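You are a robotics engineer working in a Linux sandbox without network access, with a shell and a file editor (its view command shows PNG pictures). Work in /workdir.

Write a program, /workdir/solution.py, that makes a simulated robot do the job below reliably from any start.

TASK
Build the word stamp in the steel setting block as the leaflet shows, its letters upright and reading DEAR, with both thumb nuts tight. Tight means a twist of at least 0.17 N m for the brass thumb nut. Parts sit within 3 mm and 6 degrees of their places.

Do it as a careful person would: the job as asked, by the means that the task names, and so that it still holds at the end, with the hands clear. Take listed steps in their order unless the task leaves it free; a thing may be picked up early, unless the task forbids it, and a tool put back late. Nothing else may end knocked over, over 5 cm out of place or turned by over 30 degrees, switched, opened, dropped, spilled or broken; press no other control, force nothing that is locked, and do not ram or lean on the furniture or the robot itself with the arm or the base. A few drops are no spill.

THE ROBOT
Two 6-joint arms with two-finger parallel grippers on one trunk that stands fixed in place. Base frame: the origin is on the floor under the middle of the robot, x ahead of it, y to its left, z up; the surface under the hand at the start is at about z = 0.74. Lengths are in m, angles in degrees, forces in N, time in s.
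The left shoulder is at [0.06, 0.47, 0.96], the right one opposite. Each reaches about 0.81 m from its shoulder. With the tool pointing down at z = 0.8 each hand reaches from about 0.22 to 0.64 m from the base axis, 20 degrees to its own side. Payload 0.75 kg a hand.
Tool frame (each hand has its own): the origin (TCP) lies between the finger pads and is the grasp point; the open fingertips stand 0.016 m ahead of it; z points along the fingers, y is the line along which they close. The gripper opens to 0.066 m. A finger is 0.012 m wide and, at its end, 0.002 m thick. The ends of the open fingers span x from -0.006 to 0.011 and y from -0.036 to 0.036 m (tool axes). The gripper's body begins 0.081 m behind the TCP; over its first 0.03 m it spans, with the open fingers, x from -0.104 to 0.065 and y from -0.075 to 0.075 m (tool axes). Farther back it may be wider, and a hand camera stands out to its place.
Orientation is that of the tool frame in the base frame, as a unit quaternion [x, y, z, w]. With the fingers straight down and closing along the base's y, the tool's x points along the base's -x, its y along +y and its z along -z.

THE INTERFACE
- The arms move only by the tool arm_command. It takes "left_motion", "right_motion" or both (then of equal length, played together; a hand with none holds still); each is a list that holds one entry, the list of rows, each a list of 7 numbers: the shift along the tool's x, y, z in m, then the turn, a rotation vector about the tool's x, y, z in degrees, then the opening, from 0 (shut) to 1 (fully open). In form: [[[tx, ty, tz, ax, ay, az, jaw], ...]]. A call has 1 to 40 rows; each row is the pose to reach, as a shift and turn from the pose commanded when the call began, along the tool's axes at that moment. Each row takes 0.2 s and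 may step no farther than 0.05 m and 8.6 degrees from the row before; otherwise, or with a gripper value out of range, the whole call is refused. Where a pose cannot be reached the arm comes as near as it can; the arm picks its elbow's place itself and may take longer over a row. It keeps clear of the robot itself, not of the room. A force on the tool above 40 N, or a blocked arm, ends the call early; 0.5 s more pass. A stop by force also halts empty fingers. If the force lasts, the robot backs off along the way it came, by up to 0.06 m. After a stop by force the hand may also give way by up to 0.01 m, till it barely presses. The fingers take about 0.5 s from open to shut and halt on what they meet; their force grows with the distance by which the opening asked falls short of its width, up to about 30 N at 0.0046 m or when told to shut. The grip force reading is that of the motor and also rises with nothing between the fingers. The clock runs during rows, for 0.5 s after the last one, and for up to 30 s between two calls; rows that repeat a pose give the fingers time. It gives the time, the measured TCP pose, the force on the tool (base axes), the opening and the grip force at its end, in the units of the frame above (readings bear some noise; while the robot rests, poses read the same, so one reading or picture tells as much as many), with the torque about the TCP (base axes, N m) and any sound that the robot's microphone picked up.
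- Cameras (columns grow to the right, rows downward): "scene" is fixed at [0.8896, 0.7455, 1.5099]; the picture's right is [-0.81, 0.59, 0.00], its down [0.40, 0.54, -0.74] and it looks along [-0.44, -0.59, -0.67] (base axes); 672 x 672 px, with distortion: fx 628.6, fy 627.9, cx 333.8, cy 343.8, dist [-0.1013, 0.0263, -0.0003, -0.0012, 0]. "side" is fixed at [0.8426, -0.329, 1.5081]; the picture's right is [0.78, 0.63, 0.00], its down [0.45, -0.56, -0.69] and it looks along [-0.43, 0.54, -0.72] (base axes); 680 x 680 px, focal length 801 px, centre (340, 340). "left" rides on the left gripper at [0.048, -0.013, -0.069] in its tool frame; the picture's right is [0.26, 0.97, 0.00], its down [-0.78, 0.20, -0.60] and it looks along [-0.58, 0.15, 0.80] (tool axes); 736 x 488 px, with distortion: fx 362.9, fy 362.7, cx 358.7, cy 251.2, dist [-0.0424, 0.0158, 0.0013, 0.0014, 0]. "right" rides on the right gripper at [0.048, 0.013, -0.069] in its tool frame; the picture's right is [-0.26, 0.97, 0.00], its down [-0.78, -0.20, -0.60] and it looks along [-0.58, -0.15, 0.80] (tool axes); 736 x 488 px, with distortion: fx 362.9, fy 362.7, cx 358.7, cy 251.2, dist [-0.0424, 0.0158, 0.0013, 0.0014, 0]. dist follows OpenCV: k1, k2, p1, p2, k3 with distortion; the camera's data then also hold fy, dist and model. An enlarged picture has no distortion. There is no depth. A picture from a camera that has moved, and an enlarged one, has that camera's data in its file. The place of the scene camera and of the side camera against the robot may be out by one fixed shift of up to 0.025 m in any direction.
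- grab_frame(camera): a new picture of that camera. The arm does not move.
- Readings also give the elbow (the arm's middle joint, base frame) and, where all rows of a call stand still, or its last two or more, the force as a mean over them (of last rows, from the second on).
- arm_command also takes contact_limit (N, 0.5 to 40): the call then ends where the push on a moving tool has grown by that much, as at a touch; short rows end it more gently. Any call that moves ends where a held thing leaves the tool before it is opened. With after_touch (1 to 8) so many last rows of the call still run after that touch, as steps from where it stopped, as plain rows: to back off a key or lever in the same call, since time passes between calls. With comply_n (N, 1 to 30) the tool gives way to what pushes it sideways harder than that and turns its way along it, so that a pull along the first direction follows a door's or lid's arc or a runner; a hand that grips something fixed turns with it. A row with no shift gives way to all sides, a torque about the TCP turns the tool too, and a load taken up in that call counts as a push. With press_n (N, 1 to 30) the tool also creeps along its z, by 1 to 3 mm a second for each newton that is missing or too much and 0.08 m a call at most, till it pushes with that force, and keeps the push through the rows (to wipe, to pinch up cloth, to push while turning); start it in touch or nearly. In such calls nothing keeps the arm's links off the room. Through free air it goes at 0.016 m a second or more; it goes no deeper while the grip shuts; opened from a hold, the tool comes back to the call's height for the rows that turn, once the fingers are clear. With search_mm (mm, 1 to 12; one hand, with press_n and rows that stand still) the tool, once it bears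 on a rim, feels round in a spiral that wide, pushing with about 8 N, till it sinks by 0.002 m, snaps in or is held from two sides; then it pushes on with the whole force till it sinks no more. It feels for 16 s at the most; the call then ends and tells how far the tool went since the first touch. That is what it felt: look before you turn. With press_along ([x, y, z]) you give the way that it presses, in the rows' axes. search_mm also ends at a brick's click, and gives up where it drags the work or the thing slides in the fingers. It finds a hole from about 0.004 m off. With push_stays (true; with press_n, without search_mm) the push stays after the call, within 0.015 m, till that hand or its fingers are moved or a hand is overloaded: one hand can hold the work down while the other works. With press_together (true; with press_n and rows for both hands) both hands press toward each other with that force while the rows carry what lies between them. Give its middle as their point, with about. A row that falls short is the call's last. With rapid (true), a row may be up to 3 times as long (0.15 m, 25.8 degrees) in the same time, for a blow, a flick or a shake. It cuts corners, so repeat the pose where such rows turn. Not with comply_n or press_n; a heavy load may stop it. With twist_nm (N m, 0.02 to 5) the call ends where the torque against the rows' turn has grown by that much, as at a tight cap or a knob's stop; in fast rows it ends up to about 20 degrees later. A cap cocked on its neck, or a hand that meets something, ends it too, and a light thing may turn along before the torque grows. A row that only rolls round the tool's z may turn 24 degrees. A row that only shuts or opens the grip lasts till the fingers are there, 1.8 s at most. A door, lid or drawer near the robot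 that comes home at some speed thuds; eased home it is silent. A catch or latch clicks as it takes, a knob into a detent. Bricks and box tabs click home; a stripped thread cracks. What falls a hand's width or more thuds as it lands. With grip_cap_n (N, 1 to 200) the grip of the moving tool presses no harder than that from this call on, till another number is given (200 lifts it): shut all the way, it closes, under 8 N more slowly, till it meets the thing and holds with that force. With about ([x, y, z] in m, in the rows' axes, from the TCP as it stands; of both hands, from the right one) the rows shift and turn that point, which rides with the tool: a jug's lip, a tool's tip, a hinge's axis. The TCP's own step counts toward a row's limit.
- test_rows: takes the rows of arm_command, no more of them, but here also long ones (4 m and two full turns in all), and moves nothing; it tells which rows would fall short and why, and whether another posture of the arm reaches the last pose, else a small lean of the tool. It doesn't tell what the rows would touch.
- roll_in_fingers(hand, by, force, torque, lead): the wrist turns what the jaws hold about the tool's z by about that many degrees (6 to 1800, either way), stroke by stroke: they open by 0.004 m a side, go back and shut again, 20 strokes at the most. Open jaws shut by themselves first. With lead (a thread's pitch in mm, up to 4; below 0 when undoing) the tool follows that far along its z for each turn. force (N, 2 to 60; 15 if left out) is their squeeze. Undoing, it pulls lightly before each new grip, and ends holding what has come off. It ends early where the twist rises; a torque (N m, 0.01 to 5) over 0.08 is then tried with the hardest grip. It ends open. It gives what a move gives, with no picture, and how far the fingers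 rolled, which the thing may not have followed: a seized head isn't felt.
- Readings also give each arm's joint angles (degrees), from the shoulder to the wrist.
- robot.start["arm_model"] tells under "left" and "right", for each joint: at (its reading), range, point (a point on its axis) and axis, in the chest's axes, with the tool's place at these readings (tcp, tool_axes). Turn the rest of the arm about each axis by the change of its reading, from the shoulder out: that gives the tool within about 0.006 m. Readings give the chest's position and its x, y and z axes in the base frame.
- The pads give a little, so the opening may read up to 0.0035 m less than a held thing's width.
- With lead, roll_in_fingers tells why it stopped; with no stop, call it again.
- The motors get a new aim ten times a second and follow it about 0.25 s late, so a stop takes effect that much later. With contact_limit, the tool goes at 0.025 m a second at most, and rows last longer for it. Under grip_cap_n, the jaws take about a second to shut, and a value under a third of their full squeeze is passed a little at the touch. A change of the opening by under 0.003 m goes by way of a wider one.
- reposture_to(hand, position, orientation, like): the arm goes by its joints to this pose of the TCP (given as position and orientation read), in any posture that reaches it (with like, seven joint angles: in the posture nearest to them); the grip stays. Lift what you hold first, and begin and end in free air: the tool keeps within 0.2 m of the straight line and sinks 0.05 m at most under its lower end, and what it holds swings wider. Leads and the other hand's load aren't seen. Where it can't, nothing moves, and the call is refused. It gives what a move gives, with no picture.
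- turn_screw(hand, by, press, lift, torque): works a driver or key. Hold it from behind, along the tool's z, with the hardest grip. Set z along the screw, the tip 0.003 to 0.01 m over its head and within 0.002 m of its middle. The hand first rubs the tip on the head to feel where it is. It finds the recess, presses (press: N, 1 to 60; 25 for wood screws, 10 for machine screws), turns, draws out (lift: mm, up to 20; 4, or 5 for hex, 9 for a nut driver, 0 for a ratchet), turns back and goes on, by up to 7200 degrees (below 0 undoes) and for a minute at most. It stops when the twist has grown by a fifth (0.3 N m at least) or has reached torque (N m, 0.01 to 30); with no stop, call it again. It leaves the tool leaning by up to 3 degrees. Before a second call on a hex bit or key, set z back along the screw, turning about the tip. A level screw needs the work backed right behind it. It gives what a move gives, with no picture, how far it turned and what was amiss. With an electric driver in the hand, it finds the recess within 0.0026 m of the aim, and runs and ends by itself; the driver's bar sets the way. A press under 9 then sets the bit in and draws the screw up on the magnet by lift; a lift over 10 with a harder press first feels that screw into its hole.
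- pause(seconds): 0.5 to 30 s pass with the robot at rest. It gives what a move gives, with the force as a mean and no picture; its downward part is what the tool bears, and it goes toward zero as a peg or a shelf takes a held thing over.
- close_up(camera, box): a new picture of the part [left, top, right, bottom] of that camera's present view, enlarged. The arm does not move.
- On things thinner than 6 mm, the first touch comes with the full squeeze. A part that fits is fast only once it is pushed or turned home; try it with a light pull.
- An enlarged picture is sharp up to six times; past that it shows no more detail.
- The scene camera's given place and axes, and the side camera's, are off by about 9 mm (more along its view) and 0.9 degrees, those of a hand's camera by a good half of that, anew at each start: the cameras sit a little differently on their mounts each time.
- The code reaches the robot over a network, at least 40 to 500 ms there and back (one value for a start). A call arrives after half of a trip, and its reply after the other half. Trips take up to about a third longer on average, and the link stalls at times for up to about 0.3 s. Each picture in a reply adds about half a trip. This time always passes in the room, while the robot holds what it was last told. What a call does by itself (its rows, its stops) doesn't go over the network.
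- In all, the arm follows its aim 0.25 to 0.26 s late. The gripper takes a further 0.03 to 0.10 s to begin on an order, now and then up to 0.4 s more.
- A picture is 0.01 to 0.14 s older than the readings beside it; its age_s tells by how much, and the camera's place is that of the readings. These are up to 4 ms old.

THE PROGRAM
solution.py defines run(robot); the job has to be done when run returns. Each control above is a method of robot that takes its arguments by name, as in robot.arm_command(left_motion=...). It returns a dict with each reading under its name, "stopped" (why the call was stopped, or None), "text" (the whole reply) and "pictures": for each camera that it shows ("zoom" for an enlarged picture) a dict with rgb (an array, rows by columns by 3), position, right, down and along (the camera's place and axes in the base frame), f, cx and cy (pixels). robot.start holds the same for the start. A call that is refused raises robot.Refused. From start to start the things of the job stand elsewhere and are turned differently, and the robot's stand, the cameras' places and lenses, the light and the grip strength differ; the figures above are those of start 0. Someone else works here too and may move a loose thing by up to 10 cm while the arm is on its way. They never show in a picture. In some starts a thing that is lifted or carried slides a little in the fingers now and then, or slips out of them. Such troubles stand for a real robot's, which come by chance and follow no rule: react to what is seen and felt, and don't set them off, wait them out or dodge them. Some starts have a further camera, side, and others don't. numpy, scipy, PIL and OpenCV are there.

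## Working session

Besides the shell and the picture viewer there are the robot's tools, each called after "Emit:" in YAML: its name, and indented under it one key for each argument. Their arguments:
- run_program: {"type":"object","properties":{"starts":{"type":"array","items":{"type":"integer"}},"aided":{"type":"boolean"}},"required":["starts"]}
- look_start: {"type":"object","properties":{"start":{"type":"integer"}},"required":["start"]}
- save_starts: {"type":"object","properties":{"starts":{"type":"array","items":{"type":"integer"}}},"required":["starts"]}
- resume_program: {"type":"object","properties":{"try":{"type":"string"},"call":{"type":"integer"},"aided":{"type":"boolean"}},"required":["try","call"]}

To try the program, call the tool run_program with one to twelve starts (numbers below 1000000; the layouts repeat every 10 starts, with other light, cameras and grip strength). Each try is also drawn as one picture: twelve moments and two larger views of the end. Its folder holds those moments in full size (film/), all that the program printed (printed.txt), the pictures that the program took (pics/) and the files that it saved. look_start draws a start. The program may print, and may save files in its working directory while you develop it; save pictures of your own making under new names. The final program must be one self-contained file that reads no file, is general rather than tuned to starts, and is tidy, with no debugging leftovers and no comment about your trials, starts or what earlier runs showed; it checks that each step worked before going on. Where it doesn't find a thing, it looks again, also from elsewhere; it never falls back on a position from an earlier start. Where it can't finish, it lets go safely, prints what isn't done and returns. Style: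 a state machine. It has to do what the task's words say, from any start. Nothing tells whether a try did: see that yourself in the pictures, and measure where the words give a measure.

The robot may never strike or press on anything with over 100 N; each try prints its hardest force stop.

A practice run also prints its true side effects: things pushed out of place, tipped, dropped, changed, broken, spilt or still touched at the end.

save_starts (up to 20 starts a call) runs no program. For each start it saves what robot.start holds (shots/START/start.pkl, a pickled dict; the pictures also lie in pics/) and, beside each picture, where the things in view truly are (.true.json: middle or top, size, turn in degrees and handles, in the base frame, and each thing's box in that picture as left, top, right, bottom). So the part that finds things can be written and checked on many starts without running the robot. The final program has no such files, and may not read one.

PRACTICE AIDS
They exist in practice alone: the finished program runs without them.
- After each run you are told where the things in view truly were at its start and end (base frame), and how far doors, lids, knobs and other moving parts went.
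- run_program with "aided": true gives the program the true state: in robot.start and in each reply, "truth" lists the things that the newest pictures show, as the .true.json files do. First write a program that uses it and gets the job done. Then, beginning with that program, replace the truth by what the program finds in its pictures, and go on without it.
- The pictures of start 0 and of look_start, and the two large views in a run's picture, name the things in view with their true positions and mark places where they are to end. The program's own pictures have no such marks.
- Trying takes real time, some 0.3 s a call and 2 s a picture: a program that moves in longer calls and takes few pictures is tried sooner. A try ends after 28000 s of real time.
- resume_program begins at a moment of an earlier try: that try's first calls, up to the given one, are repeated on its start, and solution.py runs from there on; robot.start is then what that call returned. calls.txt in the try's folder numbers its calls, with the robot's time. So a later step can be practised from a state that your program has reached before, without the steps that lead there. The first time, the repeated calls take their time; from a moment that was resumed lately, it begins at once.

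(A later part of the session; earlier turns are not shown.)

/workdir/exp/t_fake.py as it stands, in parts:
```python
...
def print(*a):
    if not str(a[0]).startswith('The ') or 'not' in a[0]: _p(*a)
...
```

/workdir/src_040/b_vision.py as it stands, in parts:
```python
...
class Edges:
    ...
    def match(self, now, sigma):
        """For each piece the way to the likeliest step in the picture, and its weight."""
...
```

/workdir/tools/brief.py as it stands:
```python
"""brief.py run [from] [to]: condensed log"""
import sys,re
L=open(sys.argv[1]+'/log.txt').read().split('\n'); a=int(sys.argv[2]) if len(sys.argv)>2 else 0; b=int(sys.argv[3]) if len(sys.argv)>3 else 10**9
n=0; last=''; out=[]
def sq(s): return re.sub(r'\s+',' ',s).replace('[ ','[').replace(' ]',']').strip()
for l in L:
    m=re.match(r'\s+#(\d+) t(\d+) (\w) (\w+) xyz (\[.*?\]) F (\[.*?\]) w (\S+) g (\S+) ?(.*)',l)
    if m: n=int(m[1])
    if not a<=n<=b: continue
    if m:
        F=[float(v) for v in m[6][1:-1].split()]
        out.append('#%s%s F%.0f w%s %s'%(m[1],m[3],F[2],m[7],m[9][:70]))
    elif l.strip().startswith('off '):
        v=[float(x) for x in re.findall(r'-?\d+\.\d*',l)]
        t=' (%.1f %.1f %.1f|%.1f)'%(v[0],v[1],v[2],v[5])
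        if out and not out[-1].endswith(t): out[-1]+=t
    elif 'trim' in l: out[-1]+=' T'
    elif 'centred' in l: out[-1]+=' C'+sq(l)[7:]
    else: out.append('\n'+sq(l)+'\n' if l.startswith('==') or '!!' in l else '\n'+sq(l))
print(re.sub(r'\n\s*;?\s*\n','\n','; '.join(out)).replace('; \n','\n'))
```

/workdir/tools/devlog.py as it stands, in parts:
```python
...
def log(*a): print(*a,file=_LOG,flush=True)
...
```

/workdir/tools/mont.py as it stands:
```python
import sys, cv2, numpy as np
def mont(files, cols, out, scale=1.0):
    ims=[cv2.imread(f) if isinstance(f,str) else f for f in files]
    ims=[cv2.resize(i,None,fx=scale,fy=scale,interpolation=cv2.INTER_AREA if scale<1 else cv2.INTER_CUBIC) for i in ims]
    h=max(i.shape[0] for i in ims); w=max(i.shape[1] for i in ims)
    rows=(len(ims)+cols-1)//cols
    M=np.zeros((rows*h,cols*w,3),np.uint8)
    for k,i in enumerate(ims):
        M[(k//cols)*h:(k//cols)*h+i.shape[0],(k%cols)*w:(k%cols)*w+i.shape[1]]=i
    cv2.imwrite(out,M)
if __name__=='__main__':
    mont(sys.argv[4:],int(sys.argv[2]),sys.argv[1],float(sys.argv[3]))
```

```bash
cd /workdir && cat src/b_vision.py; cat tools/dev.py
```

```text
# ---------------------------------------------------------------- pictures and edge fitting

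class Picture:
    """One picture with its lens. Points are given in the camera's own frame."""

    def __init__(self, data):
        self.rgb = np.asarray(data['rgb'], np.float32)
        self.height, self.width = self.rgb.shape[:2]
        self.f = np.array([data['f'], data.get('fy', data['f'])], float)
        self.centre = np.array([data['cx'], data['cy']], float) - 0.5
        self.dist = np.array(data.get('dist', np.zeros(5)), float)
        axes = np.array([data['right'], data['down'], data['along']], float).T
        self.given = pose(Rotation.from_matrix(axes).as_matrix(), data['position'])
        self.smooth = cv2.GaussianBlur(self.rgb, (0, 0), 0.6)

    def pixels(self, points):
        depth = np.maximum(points[..., 2], 1e-4)
        x, y = points[..., 0] / depth, points[..., 1] / depth
        k1, k2, p1, p2, k3 = self.dist.tolist()
        r2 = np.minimum(x * x + y * y, 2.5)
        gain = 1 + r2 * (k1 + r2 * (k2 + r2 * k3))
        u = x * gain + 2 * p1 * x * y + p2 * (r2 + 2 * x * x)
        v = y * gain + 2 * p2 * x * y + p1 * (r2 + 2 * y * y)
        return np.stack([u, v], axis=-1) * self.f + self.centre

    def rays(self, pixels):
        lens = np.array([[self.f[0], 0, self.centre[0]], [0, self.f[1], self.centre[1]], [0, 0, 1]])
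        flat = cv2.undistortPoints(np.asarray(pixels, float).reshape(-1, 1, 2), lens, self.dist)[:, 0]
        return np.c_[flat, np.ones(len(flat))]

    def inside(self, pixels, margin=3):
        u, v = pixels[..., 0], pixels[..., 1]
        return (u > margin) & (u < self.width - 1 - margin) & (v > margin) & (v < self.height - 1 - margin)

    def sample(self, pixels, image=None):
        grid = np.asarray(pixels, np.float32)
        flat = grid.reshape(grid.shape[0], -1, 2)
        image = self.smooth if image is None else image
        out = cv2.remap(image, flat, None, cv2.INTER_LINEAR, borderMode=cv2.BORDER_REPLICATE)
        return out.reshape(grid.shape[:-1] + image.shape[2:])


def directions(image, blur):
    """For each pixel the direction of its edge as a doubled angle, of length 1 on a clear edge."""
    soft = cv2.GaussianBlur(image, (0, 0), max(0.6, blur / 2))
    add = np.ones((1, 3))
    gain = (max(1.0, blur / 1.5) / 4 / (25 + 0.12 * cv2.transform(soft, add))) ** 2
    gx, gy = cv2.Sobel(soft, -1, 1, 0), cv2.Sobel(soft, -1, 0, 1)
    xx, yy, xy = (cv2.transform(a * b, add) * gain for a, b in ((gx, gx), (gy, gy), (gx, gy)))
    total = xx + yy + 0.04
    return cv2.GaussianBlur(cv2.merge([(xx - yy) / total, 2 * xy / total]), (0, 0), blur)


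def doubled(along):
    """The doubled angle of the normal to edges that run along these directions."""
    t = unit(along)
    return np.c_[t[:, 1] ** 2 - t[:, 0] ** 2, -2 * t[:, 0] * t[:, 1]]


def unhidden(points, bodies):
    """Which points (camera frame) are behind none of bodies: (solids, pose in the camera, margin)."""
    seen = points[:, 2] > 0.01
    for solids, place, margin in bodies:
        back = inv(place)
        local = apply(back, points)
        for solid in solids:
            seen &= ~solid.hides(back[:3, 3], local, margin)
    return seen


class Edges:
    """The visible edge pieces of a shape at a guessed pose, and the steps in the picture near each."""

    def __init__(self, picture, shape, place, others, reach, piece_px=11):
        self.picture = picture
        eye = inv(place)[:3, 3]
        length = np.clip(piece_px * np.linalg.norm(eye - (0, 0, 0.015)) / picture.f[0], 1.5 * MM, 8 * MM)
        middles, spans = shape.pieces(eye, length)
        facing = unhidden(apply(place, middles), [(shape.solids, place, -0.3 * MM)])
        self.possible = facing.sum()
        ends = [apply(place, middles + k * spans) for k in (-1, 1)]
        first, last = picture.pixels(ends[0]), picture.pixels(ends[1])
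        keep = picture.inside(first) & picture.inside(last) & (np.linalg.norm(last - first, axis=1) > 1.5)
        keep &= facing & unhidden(ends[0], others) & unhidden(ends[1], others)
        self.points = middles[keep]
        self.count = len(self.points)
        if not self.count:
            return
        self.origin = picture.pixels(apply(place, self.points))
        self.half = half = (last - first)[keep] / 2
        self.normal = unit(half[:, ::-1] * (1, -1))
        self.offsets = np.arange(-reach, reach + 0.25, 0.5)
        wide = np.arange(-reach - 1, reach + 1.25, 0.5)
        grid = (self.origin[:, None, None] + wide[None, :, None, None] * self.normal[:, None, None]
                + np.linspace(-1, 1, 7)[None, None, :, None] * half[:, None, None])
        profile = picture.sample(grid).mean(axis=2)
        step = np.linalg.norm(profile[:, 4:] - profile[:, :-4], axis=2)
        self.step = step / (25 + 0.35 * (profile[:, 4:] + profile[:, :-4]).mean(axis=2) / 2)
        middle, before, after = self.step[:, 1:-1], self.step[:, :-2], self.step[:, 2:]
        peak = (middle > before) & (middle >= after) & (middle > 0.08)
        self.strength = np.where(peak, middle / (middle + 0.35), 0)
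        bend = np.minimum(before - 2 * middle + after, -1e-6)
        self.peaks = self.offsets[1:-1] + 0.5 * np.clip(0.5 * (before - after) / bend, -1, 1)

    def moved(self, points):
        """How far along their normals the pieces lie from where they were sought (camera frame)."""
        return ((self.picture.pixels(points) - self.origin) * self.normal).sum(axis=-1)

    def rates(self, place):
        """Pixels along the normals for each of the six small moves of the shape in its own frame."""
        now = self.moved(apply(place, self.points))
        return np.stack([(self.moved(apply(place @ pose_of(d), self.points)) - now) / 1e-5
                         for d in np.eye(6) * 1e-5], axis=1), now

    def match(self, now, sigma):
        """For each piece the way to the likeliest step in the picture, and its weight."""
        gap = self.peaks - now[:, None]
        score = self.strength / (1 + (gap / sigma) ** 2) ** 2
        best = score.argmax(axis=1)
        rows = np.arange(self.count)
        return gap[rows, best], score[rows, best]


def hunt(picture, shape, place, cov, others):
    """The pose near place whose edges lie best on the picture's, from a cloud of tries that shrinks."""
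    edges = Edges(picture, shape, place, others, 2, piece_px=9)
    if edges.count < 8:
        return place
    pick = np.linspace(0, edges.count - 1, min(edges.count, 140)).astype(int)
    points, normals, origin = edges.points[pick], doubled(edges.half[pick]), edges.origin[pick]
    root = np.linalg.cholesky(cov)
    levers = np.array([((d[:3] + np.cross(d[3:], points)) @ place[:3, :3].T).ravel() for d in np.eye(6)])

    def project(tries):
        moved = (tries @ root.T @ levers).reshape(len(tries), -1, 3) + apply(place, points)
        return picture.pixels(moved.astype(np.float32))

    random = np.random.default_rng(0)
    tries = np.vstack([np.zeros(6), random.standard_normal((3000, 6)) * 1.3])
    scatter = np.sqrt(((project(tries[:100]) - origin) ** 2).sum(axis=2).mean())
    width = 1.3
    while scatter > 2.5:
        field = directions(picture.rgb, min(max(1.0, scatter / 6), 6.0))
        pixels = project(tries)
        found = picture.sample(pixels, field) * picture.inside(pixels)[..., None]
        score = found.reshape(len(tries), -1) @ normals.ravel() / len(points)
        best = tries[np.argsort(0.002 * (tries ** 2).sum(axis=1) - score)[:30]]
        scatter, width = scatter / 2.2, width / 2.2
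        tries = np.vstack([best, np.repeat(best, 50, axis=0) + random.standard_normal((1500, 6)) * width])
    return place @ pose_of(root @ tries[0])


class Sight:
    """The pose of a shape in a picture, fitted to its edges from start under a prior (place, cov).

    score is the share of its visible edges that were found; weakest is that share among the edges along it
    or among those across it, whichever is less. The picture alone asks for the move d from self.place that
    makes d'.info.d / 2 - pull.d smallest.
    """

    def __init__(self, picture, shape, place, cov, start, others):
        self.place, self.score, self.weakest = start, 0.0, 0.0
        firmness = np.linalg.inv(cov)
        for reach, sigma in ((9, 3.5), (6, 2.0), (4, 1.0), (3, 0.8)):
            edges = Edges(picture, shape, self.place, others, reach)
            if edges.count < 8:
                return
            rates, now = edges.rates(self.place)
            off, move = step_of(inv(place) @ self.place), np.zeros(6)
            for _ in range(5):
                gap, weight = edges.match(now + rates @ move, sigma)
                self.info = rates.T @ (rates * weight[:, None]) * 3
                ask = rates.T @ (weight * gap) * 3 - firmness @ (off + move)
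                move += np.linalg.solve(self.info + firmness, ask)
            self.place = self.place @ pose_of(move)
        self.pull = firmness @ (off + move)
        found, across = (np.abs(gap) < 1.2) & (weight > 0.1), unit(rates[:, :2]) ** 2
        self.score = found.mean()
        self.weakest = ((found @ across + 3 * self.score) / (across.sum(axis=0) + 3)).min()


def scan(picture, look, table, bounds, others, keep):
    """Likely poses (camera frame) of a part that stands on the plane table, within bounds of it.

    The picture is laid flat at the height of the part's face, and the face's edges are tried there.
    """
    middles, spans = look.shape.pieces(np.array([0.0, 0.0, 1.0]), look.grain * MM)
    flat = (np.abs(middles[:, 2] - look.face * MM) < 1.5 * MM) & (spans[:, 2] == 0)
    grain = look.grain * MM
    middles, spans = middles[flat, :2] / grain, spans[flat, :2]
    half = int(np.linalg.norm(middles, axis=1).max()) + 2
    xs, ys = (np.arange(low - half * grain, high + half * grain, grain) for low, high in bounds)
    grid = apply(table, np.dstack([*np.meshgrid(xs, ys), np.full((len(ys), len(xs)), look.face * MM)]))
    pixels = picture.pixels(grid)
    seen = picture.inside(pixels) & (grid[..., 2] > 0.4 * np.linalg.norm(grid, axis=2))
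    sparse = grid[::4, ::4]
    free = unhidden(sparse.reshape(-1, 3), others).reshape(sparse.shape[:2]).astype(np.uint8)
    seen &= cv2.resize(cv2.erode(free, None), None, fx=4, fy=4)[:len(ys), :len(xs)] > 0
    if not seen.any():
        return []
    rows, columns = np.nonzero(seen)
    top, left = max(rows.min() - 2 * half, 0), max(columns.min() - 2 * half, 0)
    crop = np.s_[top:rows.max() + 2 * half + 1, left:columns.max() + 2 * half + 1]
    shrink = grain * picture.f[0] / np.median(np.linalg.norm(grid[seen], axis=1))
    source = cv2.GaussianBlur(picture.rgb, (0, 0), max(0.3, 0.4 * shrink))
    field = directions(picture.sample(pixels[crop], source), 0.8) * seen[crop][..., None]
    best = best_yaw = None
    for yaw in look.yaws:
        rot = turn('z', yaw)[:2, :2]
        cells = np.rint(middles @ rot.T).astype(int) + half
        stencil = np.zeros((2 * half + 1, 2 * half + 1, 2), np.float32)
        np.add.at(stencil, (cells[:, 1], cells[:, 0]), doubled(spans @ rot.T))
        response = cv2.matchTemplate(field, stencil, cv2.TM_CCORR) / len(cells)
        if best is None:
            best, best_yaw = response, np.zeros(response.shape)
        best_yaw[response > best] = yaw
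        best = np.maximum(best, response)
    found = []
    while len(found) < keep and best.max() > look.faintest:
        row, column = np.unravel_index(best.argmax(), best.shape)
        found.append(table @ shift(xs[left + column + half], ys[top + row + half]) @ turn('z', best_yaw[row, column]))
        cv2.circle(best, (int(column), int(row)), int(0.012 / grain), 0, -1)
    return found
import sys,json,pickle,glob,time,os
sys.path.insert(0,'/workdir/tools')
from mont import mont
for f in sorted(glob.glob('/workdir/src/[a-z]_*.py')): exec(compile(open(f).read(),f,'exec'))
np.set_printoptions(precision=2,suppress=True,linewidth=170)
def loadpic(base):
    d=json.load(open(base+'.json')); d['rgb']=cv2.imread(base+'.png')[:,:,::-1]; return Picture(d)
def loadpk(f):
    d=pickle.load(open(f,'rb')); return Picture(d['pic']),d['r']
def truepose(x,y,yaw,z=0.74): return shift(x,y,z)@turn('z',yaw)
def draw(pic,items,scale=1,others=(),img=None):
    im=cv2.resize(pic.rgb[:,:,::-1].astype(np.uint8),None,fx=scale,fy=scale,interpolation=cv2.INTER_CUBIC) if img is None else img
    im=np.ascontiguousarray(im)
    for shape,place in items:
        e=Edges(pic,shape,place,others,3,piece_px=7)
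        if not e.count: continue
        g,w=e.match(np.zeros(e.count),1.0)
        for p,ww in zip(e.origin,w):
            cv2.circle(im,tuple(int(round(v*16)) for v in (p+.5)*scale-.5),16,(0,255,0) if ww>0.15 else (255,0,255),-1,cv2.LINE_AA,4)
    return im
def overlay(eyes,scale=1):
    B=eyes.belief; im=draw(eyes.picture,[(eyes.fingers,B.between(eyes.camera,eyes.side)[0])],scale)
    for p in eyes.parts:
        if B.knows(p): im=draw(eyes.picture,[(p.look.shape,B.between(eyes.camera,p)[0])],scale,eyes.screens(B,[p]),im)
    return im
def P6(v): return pose_of(np.r_[np.array(v[:3])*MM,np.radians(v[3:6])])
def S6(T): return step_of(T)*[1e3,1e3,1e3,57.296,57.296,57.296]
def toolof(r,side): return pose(Rotation.from_quat(r[side+'_orientation']).as_matrix(),r[side+'_position'])
NAMES={'steel setting block':0,'letter frame':1,'red stamp handle':2,'letter block':3,'brass thumb nut':7,'stamp leaflet':9}
def layout(s):
    """true poses of the parts of a layout, in make_parts order"""
    best={}
    for st in (s%10,s%10+10):
        for f in sorted(glob.glob(f'/workdir/shots/{st}/pics/*.true.json')):
            T=json.load(open(f))['things']
            for n,i in NAMES.items():
                L=[truepose(*t['centre'][:2],t['yaw']) for t in T if t['name']==n]
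                if len(L)>len(best.get(i,[])): best[i]=L
    return [t for i in sorted(best) for t in best[i]]
def errors(eyes,truth):
    out=[]
    for i,p in enumerate(eyes.parts):
        if not eyes.belief.knows(p): out.append('--'); continue
        if i>=len(truth): out.append('(%.3f,%.3f,%.0f)'%(*eyes.belief.place(p)[:2,3],yaw_of(eyes.belief.place(p)))); continue
        T=eyes.belief.place(p); c=[truth[7],truth[8]] if i in(7,8) else [truth[i]]
        t=min(c,key=lambda t:np.linalg.norm((t-T)[:3,3])); d=(T-t)[:3,3]*1e3
        out.append('%.1f,%.1f,%.0f'%(d[0],d[1],wrap(yaw_of(T)-yaw_of(t),p.look.period)))
    return ' | '.join(out)
PARTS=make_parts()
def restore(run,n):
    """Eyes as they were just after look n of a run (before tracking)"""
    d=pickle.load(open(f'{run}/v{n:03d}.pkl','rb')); ix=lambda k:PARTS[k] if isinstance(k,int) else k
    E=Eyes(PARTS,{}); B=E.belief; B.x,B.cov,B.joints=d['x'],d['cov'],d['joints']
    B.support={ix(k):ix(v) for k,v in d['support'].items()}; B.base={ix(k):v for k,v in d['base'].items()}
    f=sorted((x for x in glob.glob(f'{run}/pics/*.json') if '/000_' not in x and 'true' not in x),key=lambda x:int(os.path.basename(x).split('_')[0]))[looks(run).index(n)]
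    E.show(d['side'],loadpic(f[:-5]),B.joints[d['side']],d['opening']); E.bare=np.unpackbits(d['bare'])[:E.bare.size].reshape(E.bare.shape)>0
    E.truth=d['truth']; return E
def looks(run): return sorted(int(os.path.basename(f)[1:-4]) for f in glob.glob(run+'/v*.pkl'))
def load_state(run,name):
    """(eyes, dump) at the start of a state"""
    d=pickle.load(open(f'{run}/{name}.pkl','rb')); ix=lambda k:PARTS[k] if isinstance(k,int) else k
    E=Eyes(PARTS,{}); B=E.belief; B.x,B.cov,B.joints=d['x'],d['cov'],d['joints']
    B.support={ix(k):ix(v) for k,v in d['support'].items()}; B.base={ix(k):v for k,v in d['base'].items()}
    E.bare=np.unpackbits(d['bare'])[:E.bare.size].reshape(E.bare.shape)>0
    return E,d
```

```bash
cd /workdir && python tools/mont.py /tmp/m.png 2 1 runs/041_start133/v006.jpg runs/041_start133/v024.jpg runs/041_start133/v012.jpg runs/041_start133/v008.jpg; grep -n "first nut" runs/041_start133/log.txt | head
```

```text
18:     find first nut True 0.72,0.64 table [452.07 233.67  -0.    -0.    -0.     0.  ]
26:     sight first nut NO 0.55,0.54/0.39 moved [ 0.13 -0.07 -0.03 -0.01  0.01 -0.01]
31:     sight first nut NO 0.44,0.43/0.64 moved [-0.42  0.07 -0.02 -0.   -0.01  0.  ]
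50:     sight first nut NO 0.50,0.46/0.64 moved [-0.2   0.29  0.04  0.01 -0.02  0.01]
58:     sight first nut NO 0.10,0.08/0.33 moved [-0.11 -0.09 -0.13 -0.    0.02 -0.  ]
210:     sight first nut NO 0.22,0.14/0.64 moved [ 0.03  0.21  0.09  0.   -0.01 -0.  ]
215:     sight first nut NO 0.38,0.25/0.46 moved [ 0.   -0.06 -0.05 -0.   -0.    0.  ]
245:     sight first nut NO 0.11,0.08/0.64 moved [-0.1  -0.13 -0.1  -0.02 -0.    0.  ]
256:     sight first nut NO 0.06,0.05/0.64 moved [-0.02  0.08  0.12  0.02  0.03 -0.01]
406:     sight first nut NO 0.54,0.51/0.46 moved [ 0.14 -0.05  0.   -0.    0.01 -0.01]
```

View /tmp/m.png

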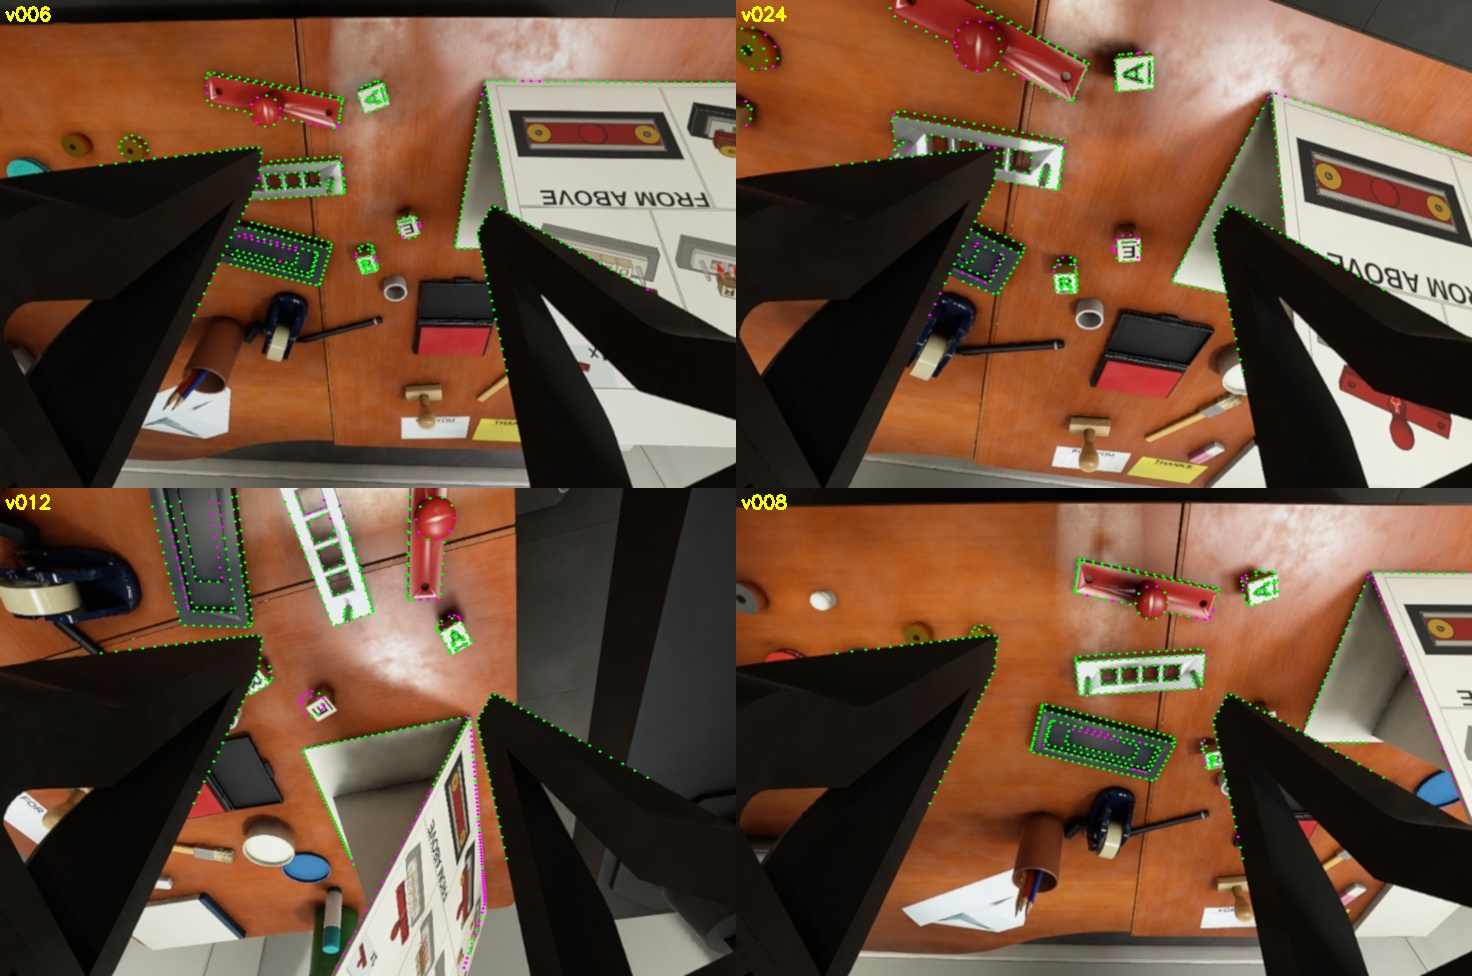

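```bash
cd /workdir && python tools/brief.py runs/041_start123 14 125 | cut -c1-260 | grep -v "^look"
```

```text
#15l F1 w50.2 
sight frame ok 0.74,0.50/0.87 moved [0.18 -0.2 -0.03 0.11 0.32 0.07]
-> frame on table [392.76 85.35 0.04 -0.04 0.04 93.29] chi 6; #17l F2 w50.2  (0.2 -0.3 -5.8|0.0) T; #18l F0 w50.2  (-3.5 1.7 -5.7|-0.1) T; #19l F1 w50.2  (-0.5 1.2 -4.9|0.7) T; #20l F1 w50.2  (-2.6 2.3 -4.8|0.0) T; #21l F2 w50.2  (-1.2 0.9 -4.5|-0.3); #22l F1 
== INSERT frame at 25 cpu 26
; #26l F-1 w37.6 
sight frame ok 0.72,0.58/0.76 moved [1.38 0.02 -0.56 -0.42 0.16 -0.13]
-> frame on left [0.26 -0.01 23.16 -0.22 170.55 0.58] chi 4
sight setting block ok 0.79,0.64/0.40 moved [0.49 -0.14 -0.35 0.28 -0.15 -0.01]
-> setting block on table [485.72 45.61 -0.02 0.01 -0.03 72.22] chi 7; #28l F-0 w37.6 ; #29l F-0 w37.6 
sight frame ok 0.74,0.51/0.76 moved [-0.1 -0.09 0.06 -0.14 -0.02 -0.04]
-> frame on left [0.3 -0.06 23.16 -0.26 170.56 0.71] chi 1 (0.4 2.0 -10.2|-0.1) T; #31l F-2 w37.6  (1.9 -3.6 -4.2|-0.4) T; #32l F-0 w37.6  (-2.8 1.6 -5.6|0.0) T; #33l F0 w37.6  (-0.1 -1.0 -3.6|0.1) T; #34l F-1 w37.6  (-0.2 0.6 -10.9|0.1); #35l F-0 w37.6  (0.1 
inserted True 2.1; #44l F-2 w37.6 ; #45l F-0 w44.0 ; #46l F-3 w44.0 ; #47l F-3 w65.7 ; #48l F-1 w65.7 
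== VERIFY frame at 48 cpu 29
sight setting block ok 0.95,0.94/0.87 moved [0.3 0.35 -0.25 0.02 -0.13 0.09]
-> setting block on table [485.44 45.88 -0.03 0.03 -0.06 72.33] chi 1
sight frame ok 0.56,0.23/0.89 moved [-0.98 -1.76 6.74 -6.22 3.26 0.35]
surprise frame 299
-> frame on setting block [-4.74 0.13 13.62 0.71 2.9 0.11] chi 2
== CHOOSE frame at 49 cpu 31
sits frame False setting block [-4.74 0.13 13.62 0.71 2.9 0.11]
move frame left hold [3.53 0. 23.09 0. 10.] -> setting block [0. 0. 10. 0. 0. 0.]
== PICK frame at 49 cpu 31
; #50l F-1 w65.7 
sight setting block ok 0.94,0.93/0.90 moved [0.35 0.02 -0.1 0.11 0.07 0.03]
-> setting block on table [485.35 45.97 -0.01 0.05 0.01 72.33] chi 2; #52l F1 w49.9 
sight setting block ok 0.93,0.91/0.81 moved [0.26 0.15 -0.05 0.04 0.11 0.11]
-> setting block on table [485.31 46.16 -0.01 0.05 0.05 72.39] chi 2; #54l F2 w49.9  (-0.3 1.1 -8.1|0.2) T; #55l F1 w49.9  (-2.1 1.3 -6.0|0.1); #56l F1 w49.9  (-1.8 1.2 -5.6|0.1); #57l F1 w49.9  (-0.0 1.2 -3.6|-0.0); #58l F1 w49.9  (1.6 -0.1 0.2|0.0); #59l F1 
== INSERT frame at 59 cpu 35
; #60l F1 w0.3 stopped in row 15 (left hand): the held thing left the tool; the comma
!! TROUBLE the left arm was stopped: stopped in row 15 (left hand): the held thing left the tool; the commanded pose is now the measured one
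>> insert: the left arm was stopped: stopped in row 15 (left hand): the held thing left the tool; the commanded pose is now the measured one
== RECOVER frame at 60 cpu 35
; #61l F-0 w11.8 ; #62l F-3 w11.8 ; #63l F-1 w65.8 ; #64l F-1 w65.8 
== SURVEY frame at 64 cpu 35
; #65l F-1 w65.8 
find frame False
find frame True 0.76,0.55 table [429.05 37.52 21.11 -17.7 -8.08 70.13]
== CHOOSE frame at 66 cpu 40
sits frame False table [429.05 37.52 21.11 -17.7 -8.08 70.13]
move frame left hold [-3.53 0. 23.09 180. 10.] -> setting block [0. 0. 10. 0. 0. 180.]
== PICK frame at 66 cpu 40
; #67l F1 w65.8 
sight frame NO 0.32,0.21/0.81 moved [0.29 -2.24 -1.12 -0.29 -0.53 0.33]
find frame False
!! TROUBLE the frame is not where it was
>> pick: the frame is not where it was
== RECOVER frame at 68 cpu 43
; #69l F1 w65.8 ; #70l F-3 w65.8 ; #71l F-2 w65.8 ; #72l F1 w65.8 
== SURVEY frame at 72 cpu 43
; #73l F-1 w65.8 
sight frame NO 0.48,0.39/0.76 moved [1.72 -0.23 -3.99 4.1 -0.28 -0.25]
find frame False
find frame True 0.76,0.60 table [430.45 38.04 20.1 -17.87 -6.94 70.14]
== CHOOSE frame at 74 cpu 49
sits frame False table [430.45 38.04 20.1 -17.87 -6.94 70.14]
move frame left hold [-1.16 0. 23.5 0. 10.] -> setting block [0. 0. 10. 0. 0. 180.]
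== PICK frame at 74 cpu 49
; #75l F1 w65.8 
sight frame NO 0.35,0.31/0.76 moved [-2.8 -2.42 1.2 0.27 1.14 1.56]
find frame False
!! TROUBLE the frame is not where it was
>> pick: the frame is not where it was
== RECOVER frame at 76 cpu 52
; #77l F1 w65.8 ; #78l F-3 w65.8 ; #79l F-3 w65.8 ; #80l F-0 w65.8 
== SURVEY frame at 80 cpu 52
; #81l F-1 w65.8 
find frame False
find frame True 0.76,0.53 table [430.14 38.16 20.36 -17.45 -7.69 70.35]
== CHOOSE frame at 82 cpu 57
sits frame False table [430.14 38.16 20.36 -17.45 -7.69 70.35]
move frame left hold [1.16 -0. 23.5 180. 10.] -> setting block [0. 0. 10. 0. 0. 0.]
== PICK frame at 82 cpu 58
; #83l F1 w65.8 
sight frame NO 0.30,0.21/0.72 moved [1.6 -1.11 1.43 0.09 1.03 0.04]
find frame False
!! TROUBLE the frame is not where it was
>> pick: the frame is not where it was
== RECOVER frame at 84 cpu 61
; #85l F1 w65.8 ; #86l F-3 w65.8 ; #87l F-3 w65.8 ; #88l F1 w65.8 
== SURVEY frame at 88 cpu 61
; #89l F-1 w65.8 
find frame False
find frame True 0.91,0.85 table [437.15 39.06 14.61 -24.56 -16.29 70.63]
== CHOOSE frame at 90 cpu 66
sits frame False table [437.15 39.06 14.61 -24.56 -16.29 70.63]
move frame left hold [-3.53 0. 23.09 180. 10.] -> setting block [0. 0. 10. 0. 0. 180.]
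== PICK frame at 90 cpu 67
; #91l F2 w65.8 
sight frame ok 0.64,0.44/0.77 moved [0.56 -0.58 -2.44 -0.18 -0.51 -0.09]
surprise frame 29
-> frame on table [440.08 40.43 11.52 -22.95 -18.08 71.47] chi 18; #93l F2 w49.4 
sight frame ok 0.62,0.56/0.81 moved [0.1 -0.12 -0.21 -1.06 -0.13 0.14]
-> frame on table [440.22 40.35 11.39 -23.7 -18.75 71.43] chi 6; #95l F2 w49.4  (-0.5 1.5 -7.0|-0.1); #96l F1 w49.4  (0.0 0.5 -4.4|0.1); #97l F2 w49.4  (0.1 0.0 -3.3|-0.2); #98l F2 w49.4  (0.5 -0.4 -1.6|-0.1); #99l F3 w38.1 
== INSERT frame at 99 cpu 71
; #100l F-0 w38.0 ; #101l F-0 w38.0 
sight frame ok 0.62,0.60/0.79 moved [-1.57 -0.62 -2.83 -2.92 1.46 0.17]
surprise frame 24
-> frame on left [-2.91 0.62 27.13 176.22 -0.65 17.75] chi 3
sight setting block ok 0.69,0.68/0.41 moved [0.11 0.25 -0.27 0.27 -0.17 -0.04]
-> setting block on table [485.51 47.72 -0.23 -0.08 -0.16 72.5] chi 5; #103l F-0 w38.0 ; #104l F0 w38.0 
sight frame ok 0.75,0.72/0.81 moved [-0.35 0.48 0.79 -0.09 -1.1 0.6]
surprise frame 64
-> frame on left [-3.12 0.1 26.32 176.35 -1.64 16.06] chi 0 (-2.6 1.2 -9.1|-0.5) T; #106l F-1 w38.0  (2.1 -3.3 -5.3|0.5) T; #107l F-2 w38.0  (-1.1 0.4 -5.3|-0.4) T; #108l F-1 w38.0  (0.0 0.1 -3.3|-0.4) T; #109l F-1 w38.0  (-1.8 1.9 -9.7|-0.0); #110l F-1 w38.0 
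sight frame ok 0.77,0.76/0.80 moved [-0.11 -0.04 -0.27 0.29 -0.41 -0.09]
-> frame on left [-3.21 0.12 26.46 176.52 -1.56 15.75] chi 10
inserted False 6.0
>> The frame did not go in.; #119l F-4 w38.0 ; #120l F-2 w38.0 
== CHOOSE frame at 120 cpu 76
sits frame False left [-3.21 0.12 26.46 176.52 -1.56 15.75]
move frame left hold [-3.53 0. 23.09 180. 10.] -> setting block [0. 0. 10. 0. 0. 180.]
== INSERT frame at 120 cpu 76
; #121l F-4 w38.0 
sight frame ok 0.68,0.56/0.81 moved [-0.71 -0.57 -1.53 -0.32 0.67 -0.32]
surprise frame 66
-> frame on left [-4.17 0.77 27.8 176.08 -1.09 16.73] chi 1
sight setting block ok 0.70,0.50/0.35 moved [-0.17 0.1 0.04 0.14 0. 0.06]
-> setting block on table [485.23 47.5 -0.22 -0.02 -0.14 72.57] chi 1; #123l F0 w38.0 ; #124l F-0 w38.0 
sight frame ok 0.79,0.78/0.79 moved [0.64 0.53 1.49 0.43 -0.81 0.37]
surprise frame 49
-> frame on left [-3.29 0.16 26.51 176.66 -1.63 15.55] chi 1 (-1.0 2.6 -11.8|-0.4) T
```

```bash
cd /workdir && cat > /tmp/a.py <<'E'
import sys,re,glob
import numpy as np
for run in sorted(glob.glob('runs/04[01]_start*')):
    st=None
    for l in open(run+'/log.txt'):
        m=re.match(r'== (\w+) (.*) at (\d+)',l)
        if m: st=m[1]; n=m[3]
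        m=re.match(r'\s+sight (.*) ok (\S+) moved \[(.*)\]',l)
        if m: last=(m[1],np.array([float(v) for v in m[3].split()]))
        m=re.match(r'\s+-> (.*) on (left|right) \[(.*)\] chi',l)
        if m and (np.abs(last[1][:3]).max()>2.2 or np.abs(last[1][3:]).max()>4): print(run[-3:],st,n,m[1],last[1])
        if l.startswith('!!') and ('left the' in l): print(run[-3:],st,n,'DROP',l[11:90].strip())
E
python /tmp/a.py; for s in 122 124 132; do grep -B6 "TROUBLE.*left the tool" runs/041_start$s/log.txt | grep "#" | cut -c1-120; done
```

```text
110 SET_DOWN 81 letter D [-0.75  0.53  0.81  4.02  1.51 -0.6 ]
110 INSERT 327 first nut [-1.12  2.25 -0.52  1.21  1.03  0.  ]
111 INSERT 53 letter D [ 2.23 -0.23 -0.51 -0.5  -0.8   0.14]
112 SET_DOWN 155 letter E [ 2.25 -0.1  -0.14 -0.37 -6.15  0.21]
112 INSERT 212 letter A [ 3.29 -0.74 -0.14 -1.76 -5.05 -0.08]
112 RETREAT 382 frame [-0.    1.25 -0.04  5.35  0.02 -0.32]
115 INSERT 222 letter R [-0.33 -0.49 -2.43 -0.93  0.69  0.12]
117 INSERT 370 DROP the right arm was stopped: stopped in row 10 (right hand): the held thing left
118 SET_DOWN 142 letter A [ 2.37 -3.31 -1.07 -2.25 -3.36  0.4 ]
119 INSERT 57 letter D [ 2.54 -0.21 -0.12 -0.48 -0.56 -0.26]
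119 INSERT 140 letter A [ 3.03 -0.49  0.28 -1.2  -0.7   0.08]
119 INSERT 169 letter R [-2.98  0.1  -1.37 -0.18 -0.43 -0.56]
119 SET_DOWN 243 first nut [-3.83  2.49 -0.34  1.33  1.33  0.01]
120 INSERT 292 handle [-1.77  0.04  4.59 -1.23 11.74 -1.07]
120 INSERT 292 handle [-0.69 -0.1   1.81  2.87  6.63  1.21]
120 INSERT 292 handle [-0.61  0.28  3.06  1.96  8.39 -0.54]
120 INSERT 292 handle [-0.13  0.1   1.82 -0.35  6.6  -0.48]
120 INSERT 292 handle [ 0.27 -0.14 -0.51 -1.83 -4.91  0.4 ]
120 RETREAT 396 DROP the handle has left the fingers
121 SET_DOWN 125 letter A [-0.11 -2.74  0.05 -0.84  0.29  0.39]
122 INSERT 198 letter A [ 2.52 -0.87  1.18 -1.09 -7.51  0.2 ]
122 INSERT 342 DROP the left arm was stopped: stopped in row 11 (left hand): the held thing left th
123 INSERT 59 DROP the left arm was stopped: stopped in row 15 (left hand): the held thing left th
123 INSERT 99 frame [-1.57 -0.62 -2.83 -2.92  1.46  0.17]
123 INSERT 198 letter D [-0.76  0.31  2.9  -0.71  4.89  1.02]
123 INSERT 299 letter A [ 3.   -0.03 -0.95 -0.7  -0.65  0.62]
123 INSERT 509 second nut [ 0.85  0.87 -3.68  2.89 -3.24 -0.  ]
124 INSERT 185 letter A [-0.22 -0.21 -2.65 -0.49  0.13 -0.53]
124 INSERT 324 first nut [ 1.3   2.61 -0.87  3.26 -0.17 -0.  ]
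124 SET_DOWN 423 DROP the right arm was stopped: stopped in row 11 (right hand): the held thing left
124 INSERT 464 DROP the left arm was stopped: stopped in row 11 (left hand): the held thing left th
124 INSERT 481 DROP the left arm was stopped: stopped in row 16 (left hand): the held thing left th
124 INSERT 534 second nut [-2.97  0.33 -1.7   0.62  2.9   0.  ]
126 INSERT 88 letter D [-2.79 -0.64  0.75 -0.69  7.54 -0.09]
128 SET_DOWN 145 letter A [ 0.14 -1.88 -6.57  0.01  1.99 -0.21]
128 INSERT 459 second nut [-0.54  2.84 -0.68  0.35  0.43 -0.  ]
128 INSERT 543 second nut [-0.91  1.43  0.18 -0.02  5.04  0.02]
128 INSERT 575 second nut [-0.72 -2.63 -0.31 -1.86 -0.6  -0.  ]
128 INSERT 608 second nut [ 0.43 -2.77  0.12  0.04 -0.2  -0.  ]
129 INSERT 56 letter D [-2.94 -0.14  0.22 -0.13  5.41  0.04]
130 SET_DOWN 100 letter D [-0.17  3.26  0.4   6.02  0.1   0.96]
131 SET_DOWN 137 letter A [ 0.25 -0.53 -3.37 -2.87 -1.12 -0.01]
131 SET_DOWN 386 second nut [ 0.15  3.22 -1.05  2.27  0.65  0.  ]
132 INSERT 160 letter E [-2.79 -0.18  0.18 -0.43  5.27 -0.05]
132 INSERT 242 letter R [ 2.05  0.58  2.86  0.59 -1.61 -0.82]
132 SET_DOWN 338 first nut [ 1.01  1.05 -3.78  2.19 -1.31 -0.  ]
132 INSERT 476 DROP the left arm was stopped: stopped in row 10 (left hand): the held thing left th
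   #341 t748 l arm_ xyz [345.4   6.9 763.1] F [-0.82  1.38  1.4 ] w 36.9 g 0 
   #342 t749 l arm_ xyz [345.3   7.  762.8] F [-0.81  1.92  0.92] w 23.6 g 28 
   #343 t752 l arm_ xyz [357.    9.1 807. ] F [ 1.  -3.5  0.8] w 0.0 g 23 stopped in row 11 (left hand): the held thing 
   #422 t873 r arm_ xyz [456.  -99.  767.5] F [-0.9 -0.3  0.4] w 36.6 g 0 
   #423 t874 r arm_ xyz [455.2 -99.5 767.6] F [0.44 0.14 0.48] w 23.7 g 25 
   #424 t877 r arm_ xyz [418.8 -69.4 802.4] F [ 2.8  1.4 -0.9] w 0.0 g 20 stopped in row 11 (right hand): the held thing
   #463 t966 l arm_ xyz [310.3  -2.5 768.1] F [ 1.3 -0.4  0.2] w 37.0 g 0 
   #464 t967 l arm_ xyz [309.2  -1.9 767.1] F [ 0.89 -1.95  0.11] w 23.5 g 25 
   #465 t970 l arm_ xyz [324.8   3.3 808.3] F [ 2.1 -4.1  1.1] w 0.1 g 20 stopped in row 11 (left hand): the held thing 
   #480 t1002 l arm_ xyz [301.5 -12.2 766.9] F [-2.61  5.13  1.33] w 36.8 g 0 
   #481 t1004 l arm_ xyz [301.6 -12.3 766.8] F [-1.65  2.81  0.69] w 23.7 g 26 
   #482 t1012 l arm_ xyz [379.5  18.9 830.4] F [-5.8  7.6 -0.5] w 23.7 g 25 
   #483 t1016 l arm_ xyz [417.2  31.1 845.6] F [ 4.  -4.1  0.2] w 0.2 g 20 stopped in row 16 (left hand): the held thing
   #475 t997 l arm_ xyz [323.4   2.7 765. ] F [ 0.17 -0.23  1.79] w 37.0 g 0 
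   #476 t998 l arm_ xyz [323.1   2.7 764.7] F [-1.28  2.47  2.96] w 23.3 g 32 
   #477 t1001 l arm_ xyz [327.5  10.8 799.5] F [-0.9  1.3  0.1] w 0.0 g 26 stopped in row 10 (left hand): the held thing
```

```bash
cd /workdir && cat src/h_plan.py
```

```text
# ---------------------------------------------------------------- planning

REACH, STUD_REACH, EASY_REACH, STEADY_REACH = 0.6, 0.594, 0.585, 0.57
CLUTTER_Z = TABLE_Z + 0.04
FAR_X, FAR_Z = 0.585, 0.935
TRUNK_X, TRUNK_Z = 0.185, 0.85
PICK_GAP, LEAVE_GAP, STROKE_GAP = 6 * MM, 3 * MM, 4 * MM
RELAY_COST = 1.5
LONGEST_DRAW = 0.04
FINGERS = np.vstack([solid.skin(spacing * MM) for solid, spacing in zip(fingers_shape(MM).solids, (5, 9, 5, 9))])
BULK = np.vstack([solid.skin(16 * MM) for solid in (
    box(-34, 28, -75, 75, -111, -81), box(-27, 29, -55, 55, -81, -62), box(-115, -34, -28, 28, -150, -90),
    box(28, 72, -40, 40, -111, -58), drum(0, (-240, 40), (-111, 40)))])


def at_trunk(points):
    return np.any((points[:, 0] < TRUNK_X) & (points[:, 2] < TRUNK_Z))


class Move:
    """One piece of handling: a part, the hand and its hold, and the place on a support where it is to go."""

    def __init__(self, part, side, hold, support, place):
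        self.part, self.side, self.hold, self.support, self.place = part, side, hold, support, place


class Room:
    """Tells where a hand may be, among the known things other than the ones left out."""

    def __init__(self, belief, parts, but=()):
        self.belief, self.bodies = belief, []
        for part in parts:
            if part not in but and belief.knows(part):
                back = inv(belief.place(part))
                self.bodies += [(solid, back, part.berth) for solid in part.bulk]

    def gap(self, points):
        """How far the points keep from the things; more than 0.03 m counts as far."""
        least, middle = 1.0, points.mean(axis=0)
        radius = np.linalg.norm(points - middle, axis=1).max() + 0.03
        for solid, back, berth in self.bodies:
            if solid.distance(apply(back, middle)) < radius:
                local = apply(back, points)
                near = np.all((local > solid.low - 0.03) & (local < solid.high + 0.03), axis=1)
                if near.any():
                    least = min(least, solid.distance(local[near]).min() - berth)
        return least

    def stretch(self, side, tool):
        """How far the wrist is from the shoulder at this tool pose."""
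        return np.linalg.norm(apply(tool, (0, 0, -HAND)) - apply(self.belief.stand(side), shoulder_of(SIDES[side])))

    def arm_cost(self, side, tool):
        """How awkward this tool pose is for the arm and the body of the hand; inf where it can't be."""
        far, bulk = self.stretch(side, tool), apply(tool, BULK)
        lowest = bulk[:, 2].min()
        if far > REACH or lowest < TABLE_Z + 0.015 or at_trunk(bulk):
            return np.inf
        q = self.belief.readings_for(side, tool)
        if np.any(q < LIMITS[:, 0] + 6) or np.any(q > LIMITS[:, 1] - 6) or q[4] < 15:
            return np.inf
        _, elbow, wrist, _ = links(SIDES[side], q)
        gap = min(self.gap(bulk), self.gap(np.linspace(elbow[:3, 3], wrist[:3, 3], 12) - 0.04 * UP))
        if gap < 4 * MM:
            return np.inf
        beyond = max(0.0, bulk[bulk[:, 2] < FAR_Z, 0].max(initial=0) - FAR_X)
        return (100 * max(0.0, far - EASY_REACH) + 80 * max(0.0, 0.016 - gap) + (150 * beyond) ** 2
                + 100 * max(0.0, TABLE_Z + 0.03 - lowest) + angle_between(tool[:3, 2], -UP) ** 2 / 800)

    def finger_gap(self, tool, opening):
        points = FINGERS.copy()
        points[:, 1] += np.sign(points[:, 1]) * opening / 2
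        return self.gap(apply(tool, points))

    def cost(self, side, at, hold, gap):
        """How awkward it is to have a hold on a part at this pose, with the fingers gap away from it."""
        tool = at @ hold.tool
        cost = self.arm_cost(side, tool)
        if cost == np.inf:
            return cost
        free = self.finger_gap(shift(z=2.5 * MM) @ tool, min(hold.width + 2 * gap, FULL_OPENING))
        return np.inf if free < 0 else cost + 200 * max(0.0, 3 * MM - free)

    def passes(self, side, path, opening, load):
        """Whether the hand and its load (points in the tool frame) get along a path of joint readings."""
        for q in path:
            tool = self.belief.tool(side, q)
            bulk = apply(tool, BULK)
            if self.gap(bulk) < 4 * MM or self.finger_gap(tool, opening) < 8 * MM:
                return False
            if np.any((bulk[:, 0] > FAR_X + 0.015) & (bulk[:, 2] < FAR_Z)) or at_trunk(bulk):
                return False
            if len(load) and self.gap(apply(tool, load)) < 12 * MM:
                return False
        return True

    def sector(self, side, nut, hold):
        """The last joint's angles at which a clockwise stroke through this hold on a nut may begin and end."""
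        middle, ends = self.belief.readings_for(side, nut @ hold.tool)[5], []
        for way in (SIDES[side], -SIDES[side]):
            angles = np.arange(middle, 163 * way, 10 * way)
            tools = rolled(self.belief, side, nut, hold, angles[1:])
            free = itertools.takewhile(lambda tool: self.arm_cost(side, tool) < 4, tools)
            ends.append(middle + 10 * way * len(list(free)))
        return ends


def rolled(belief, side, nut, hold, angles):
    """The tool poses of a hold on a nut that is turned till the last joint reads these angles."""
    middle = belief.readings_for(side, nut @ hold.tool)[5]
    return [nut @ turn('z', SIDES[side] * (angle - middle)) @ hold.tool for angle in angles]


def cheapest(options):
    """Of options (cost, ...) the possible ones, the cheapest first."""
    return sorted((option for option in options if option[0] < np.inf), key=lambda option: option[0])


def cheapest_at(room, options, at, gap):
    """The cheapest of options (cost, side, hold) once the part stands at this pose."""
    best = np.inf, None, None
    for cost, side, hold in options[:40]:
        if cost < best[0]:
            best = min(best, (cost + room.cost(side, at, hold, gap), side, hold), key=lambda option: option[0])
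    return best


def holds_on(room, part):
    """The ways (cost, side, hold) to take a part where it stands, the cheapest first."""
    place = room.belief.place(part)
    return cheapest((hold.cost + room.cost(side, place, hold, PICK_GAP), side, hold)
                    for side, hold in itertools.product(SIDES, part.holds))


def plan_move(room, part, picks, support, seats, spots, misses):
    """The next move that brings a part to one of its seats on support, or to a spot from where it can go on.

    Each miss of the seat with the present hold speaks for setting the part down and taking it anew.
    """
    under = room.belief.place(support)
    ends = {(side, hold): min(((room.cost(side, under @ seat, hold, LEAVE_GAP), seat) for seat in seats),
                              key=lambda option: option[0])
            for side, hold in itertools.product(SIDES, part.holds) if hold.final}
    best, move = np.inf, None
    for cost, side, hold in picks:
        cost += 0.6 * misses + (ends[side, hold][0] if hold.final else np.inf)
        if cost < best:
            best, move = cost, Move(part, side, hold, support, ends[side, hold][1])
    lasts = cheapest((hold.cost + cost, side, hold) for (side, hold), (cost, _) in ends.items())
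    if not picks or not lasts:
        return None
    for spot in spots:
        if RELAY_COST + picks[0][0] + lasts[0][0] > best - 0.05:
            break
        cost, side, hold = cheapest_at(room, picks, spot, LEAVE_GAP)
        if RELAY_COST + cost + lasts[0][0] < best:
            cost += RELAY_COST + cheapest_at(room, lasts, spot, PICK_GAP)[0]
            if cost < best:
                best, move = cost, Move(part, side, hold, TABLE, inv(room.belief.place(TABLE)) @ spot)
    return move


def plan_screwing(room, nut, frame, seat):
    """The hand and hold that give the longest strokes on a nut that is on its stud."""
    place, options = room.belief.place(frame) @ seat, []
    for side, hold in itertools.product(SIDES, nut.holds):
        cost = room.cost(side, place, hold, PICK_GAP) if hold.final else np.inf
        if cost < 4:
            options.append((cost + 300 / (np.ptp(room.sector(side, place, hold)) + 10), side, hold))
    return next((Move(nut, side, hold, frame, seat) for _, side, hold in cheapest(options)), None)


def stud_stretch(room, block):
    """With the block at this pose, how far the nearer arm has to stretch for the farther stud."""
    top = (POCKET_FLOOR + NUT_SEAT + FINGERTIP + NUT_TOP / 2) * MM
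    tools = [hanging(apply(block, (end * STUD_X * MM, 0, top)), 0) for end in (-1, 1)]
    return max(min(room.stretch(side, tool) for side in SIDES) for tool in tools)


def draws_of(eyes, room, block, side):
    """The draws (cost, way) of the block over the table that an arm can make. It is stiff only toward its shoulder."""
    place = room.belief.place(block)
    heading = unit((shoulder_of(SIDES[side]) - place[:3, 3]) * (1, 1, 0))
    rim = apply(place, [np.add(a, share * np.subtract(b, a)) * MM
                        for a, b in rectangle(160, 62, 8) for share in np.linspace(0, 1, 20)])
    cost = 0.03
    for length in np.arange(0.012, 0.11, 0.004):
        ahead = rim + heading * (length + 4 * MM)
        if room.gap(ahead) < 3 * MM:
            return
        cost += 0.01 * np.mean(~eyes.at_cells(eyes.bare, ahead))
        yield cost + 0.5 * length, length * heading


def plan_draw(eyes, room, block, sides, drawn):
    """The hand and the way of the next draw that brings the block's studs to where the arms are steady.

    drawn is the way that the block has been drawn so far. The way is nought where no draw is worth it.
    """
    options = []
    for draws in itertools.product(*([(0.0, np.zeros(3)), *draws_of(eyes, room, block, side)] for side in sides)):
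        costs, ways = zip(*draws)
        far = stud_stretch(room, shift(*sum(ways)) @ room.belief.place(block))
        cost = (sum(costs) + 5 * max(0.0, far - STEADY_REACH) + 30 * max(0.0, far - STUD_REACH)
                + 10 * max(0.0, np.linalg.norm(drawn + sum(ways)) - LONGEST_DRAW))
        longer = np.linalg.norm(ways, axis=1).argmax()
        options.append((cost, sides[longer], ways[longer]))
    return cheapest(options)[0][1:]


def free_spots(eyes, room, part):
    """Poses on the bare table, in reach of both hands where possible, at which the part has room."""
    space = cv2.distanceTransform(np.pad(eyes.bare, 1).astype(np.uint8), cv2.DIST_L2, 5)[1:-1, 1:-1] * CELL
    length, width = np.ptp(part.look.corners[:, :2], axis=0)
    spine = np.linspace(-1, 1, 7)[:, None] * (max(length - width, 0) / 2, 0, 0)
    xs, ys = np.meshgrid(np.arange(0.28, 0.5, 0.02), np.arange(-0.12, 0.3, 0.02))
    places = sorted(zip(xs.ravel(), ys.ravel()), key=lambda at: np.hypot(at[0] - 0.33, at[1]))
    table, taken = room.belief.place(TABLE)[2, 3], []
    for x, y in places:
        if len(taken) >= 12 or any(np.hypot(x - a, y - b) < 0.03 for a, b in taken):
            continue
        for yaw in np.arange(0, max(part.look.period, 90), 30):
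            spot = shift(x, y, table) @ turn('z', yaw)
            if (eyes.at_cells(space, apply(spot, spine)).min() > width / 2 + 0.012
                    and room.gap(apply(spot, np.vstack([part.look.corners, spine]))) > 0.015):
                taken += [(x, y)] * ((x, y) not in taken)
                yield spot
```

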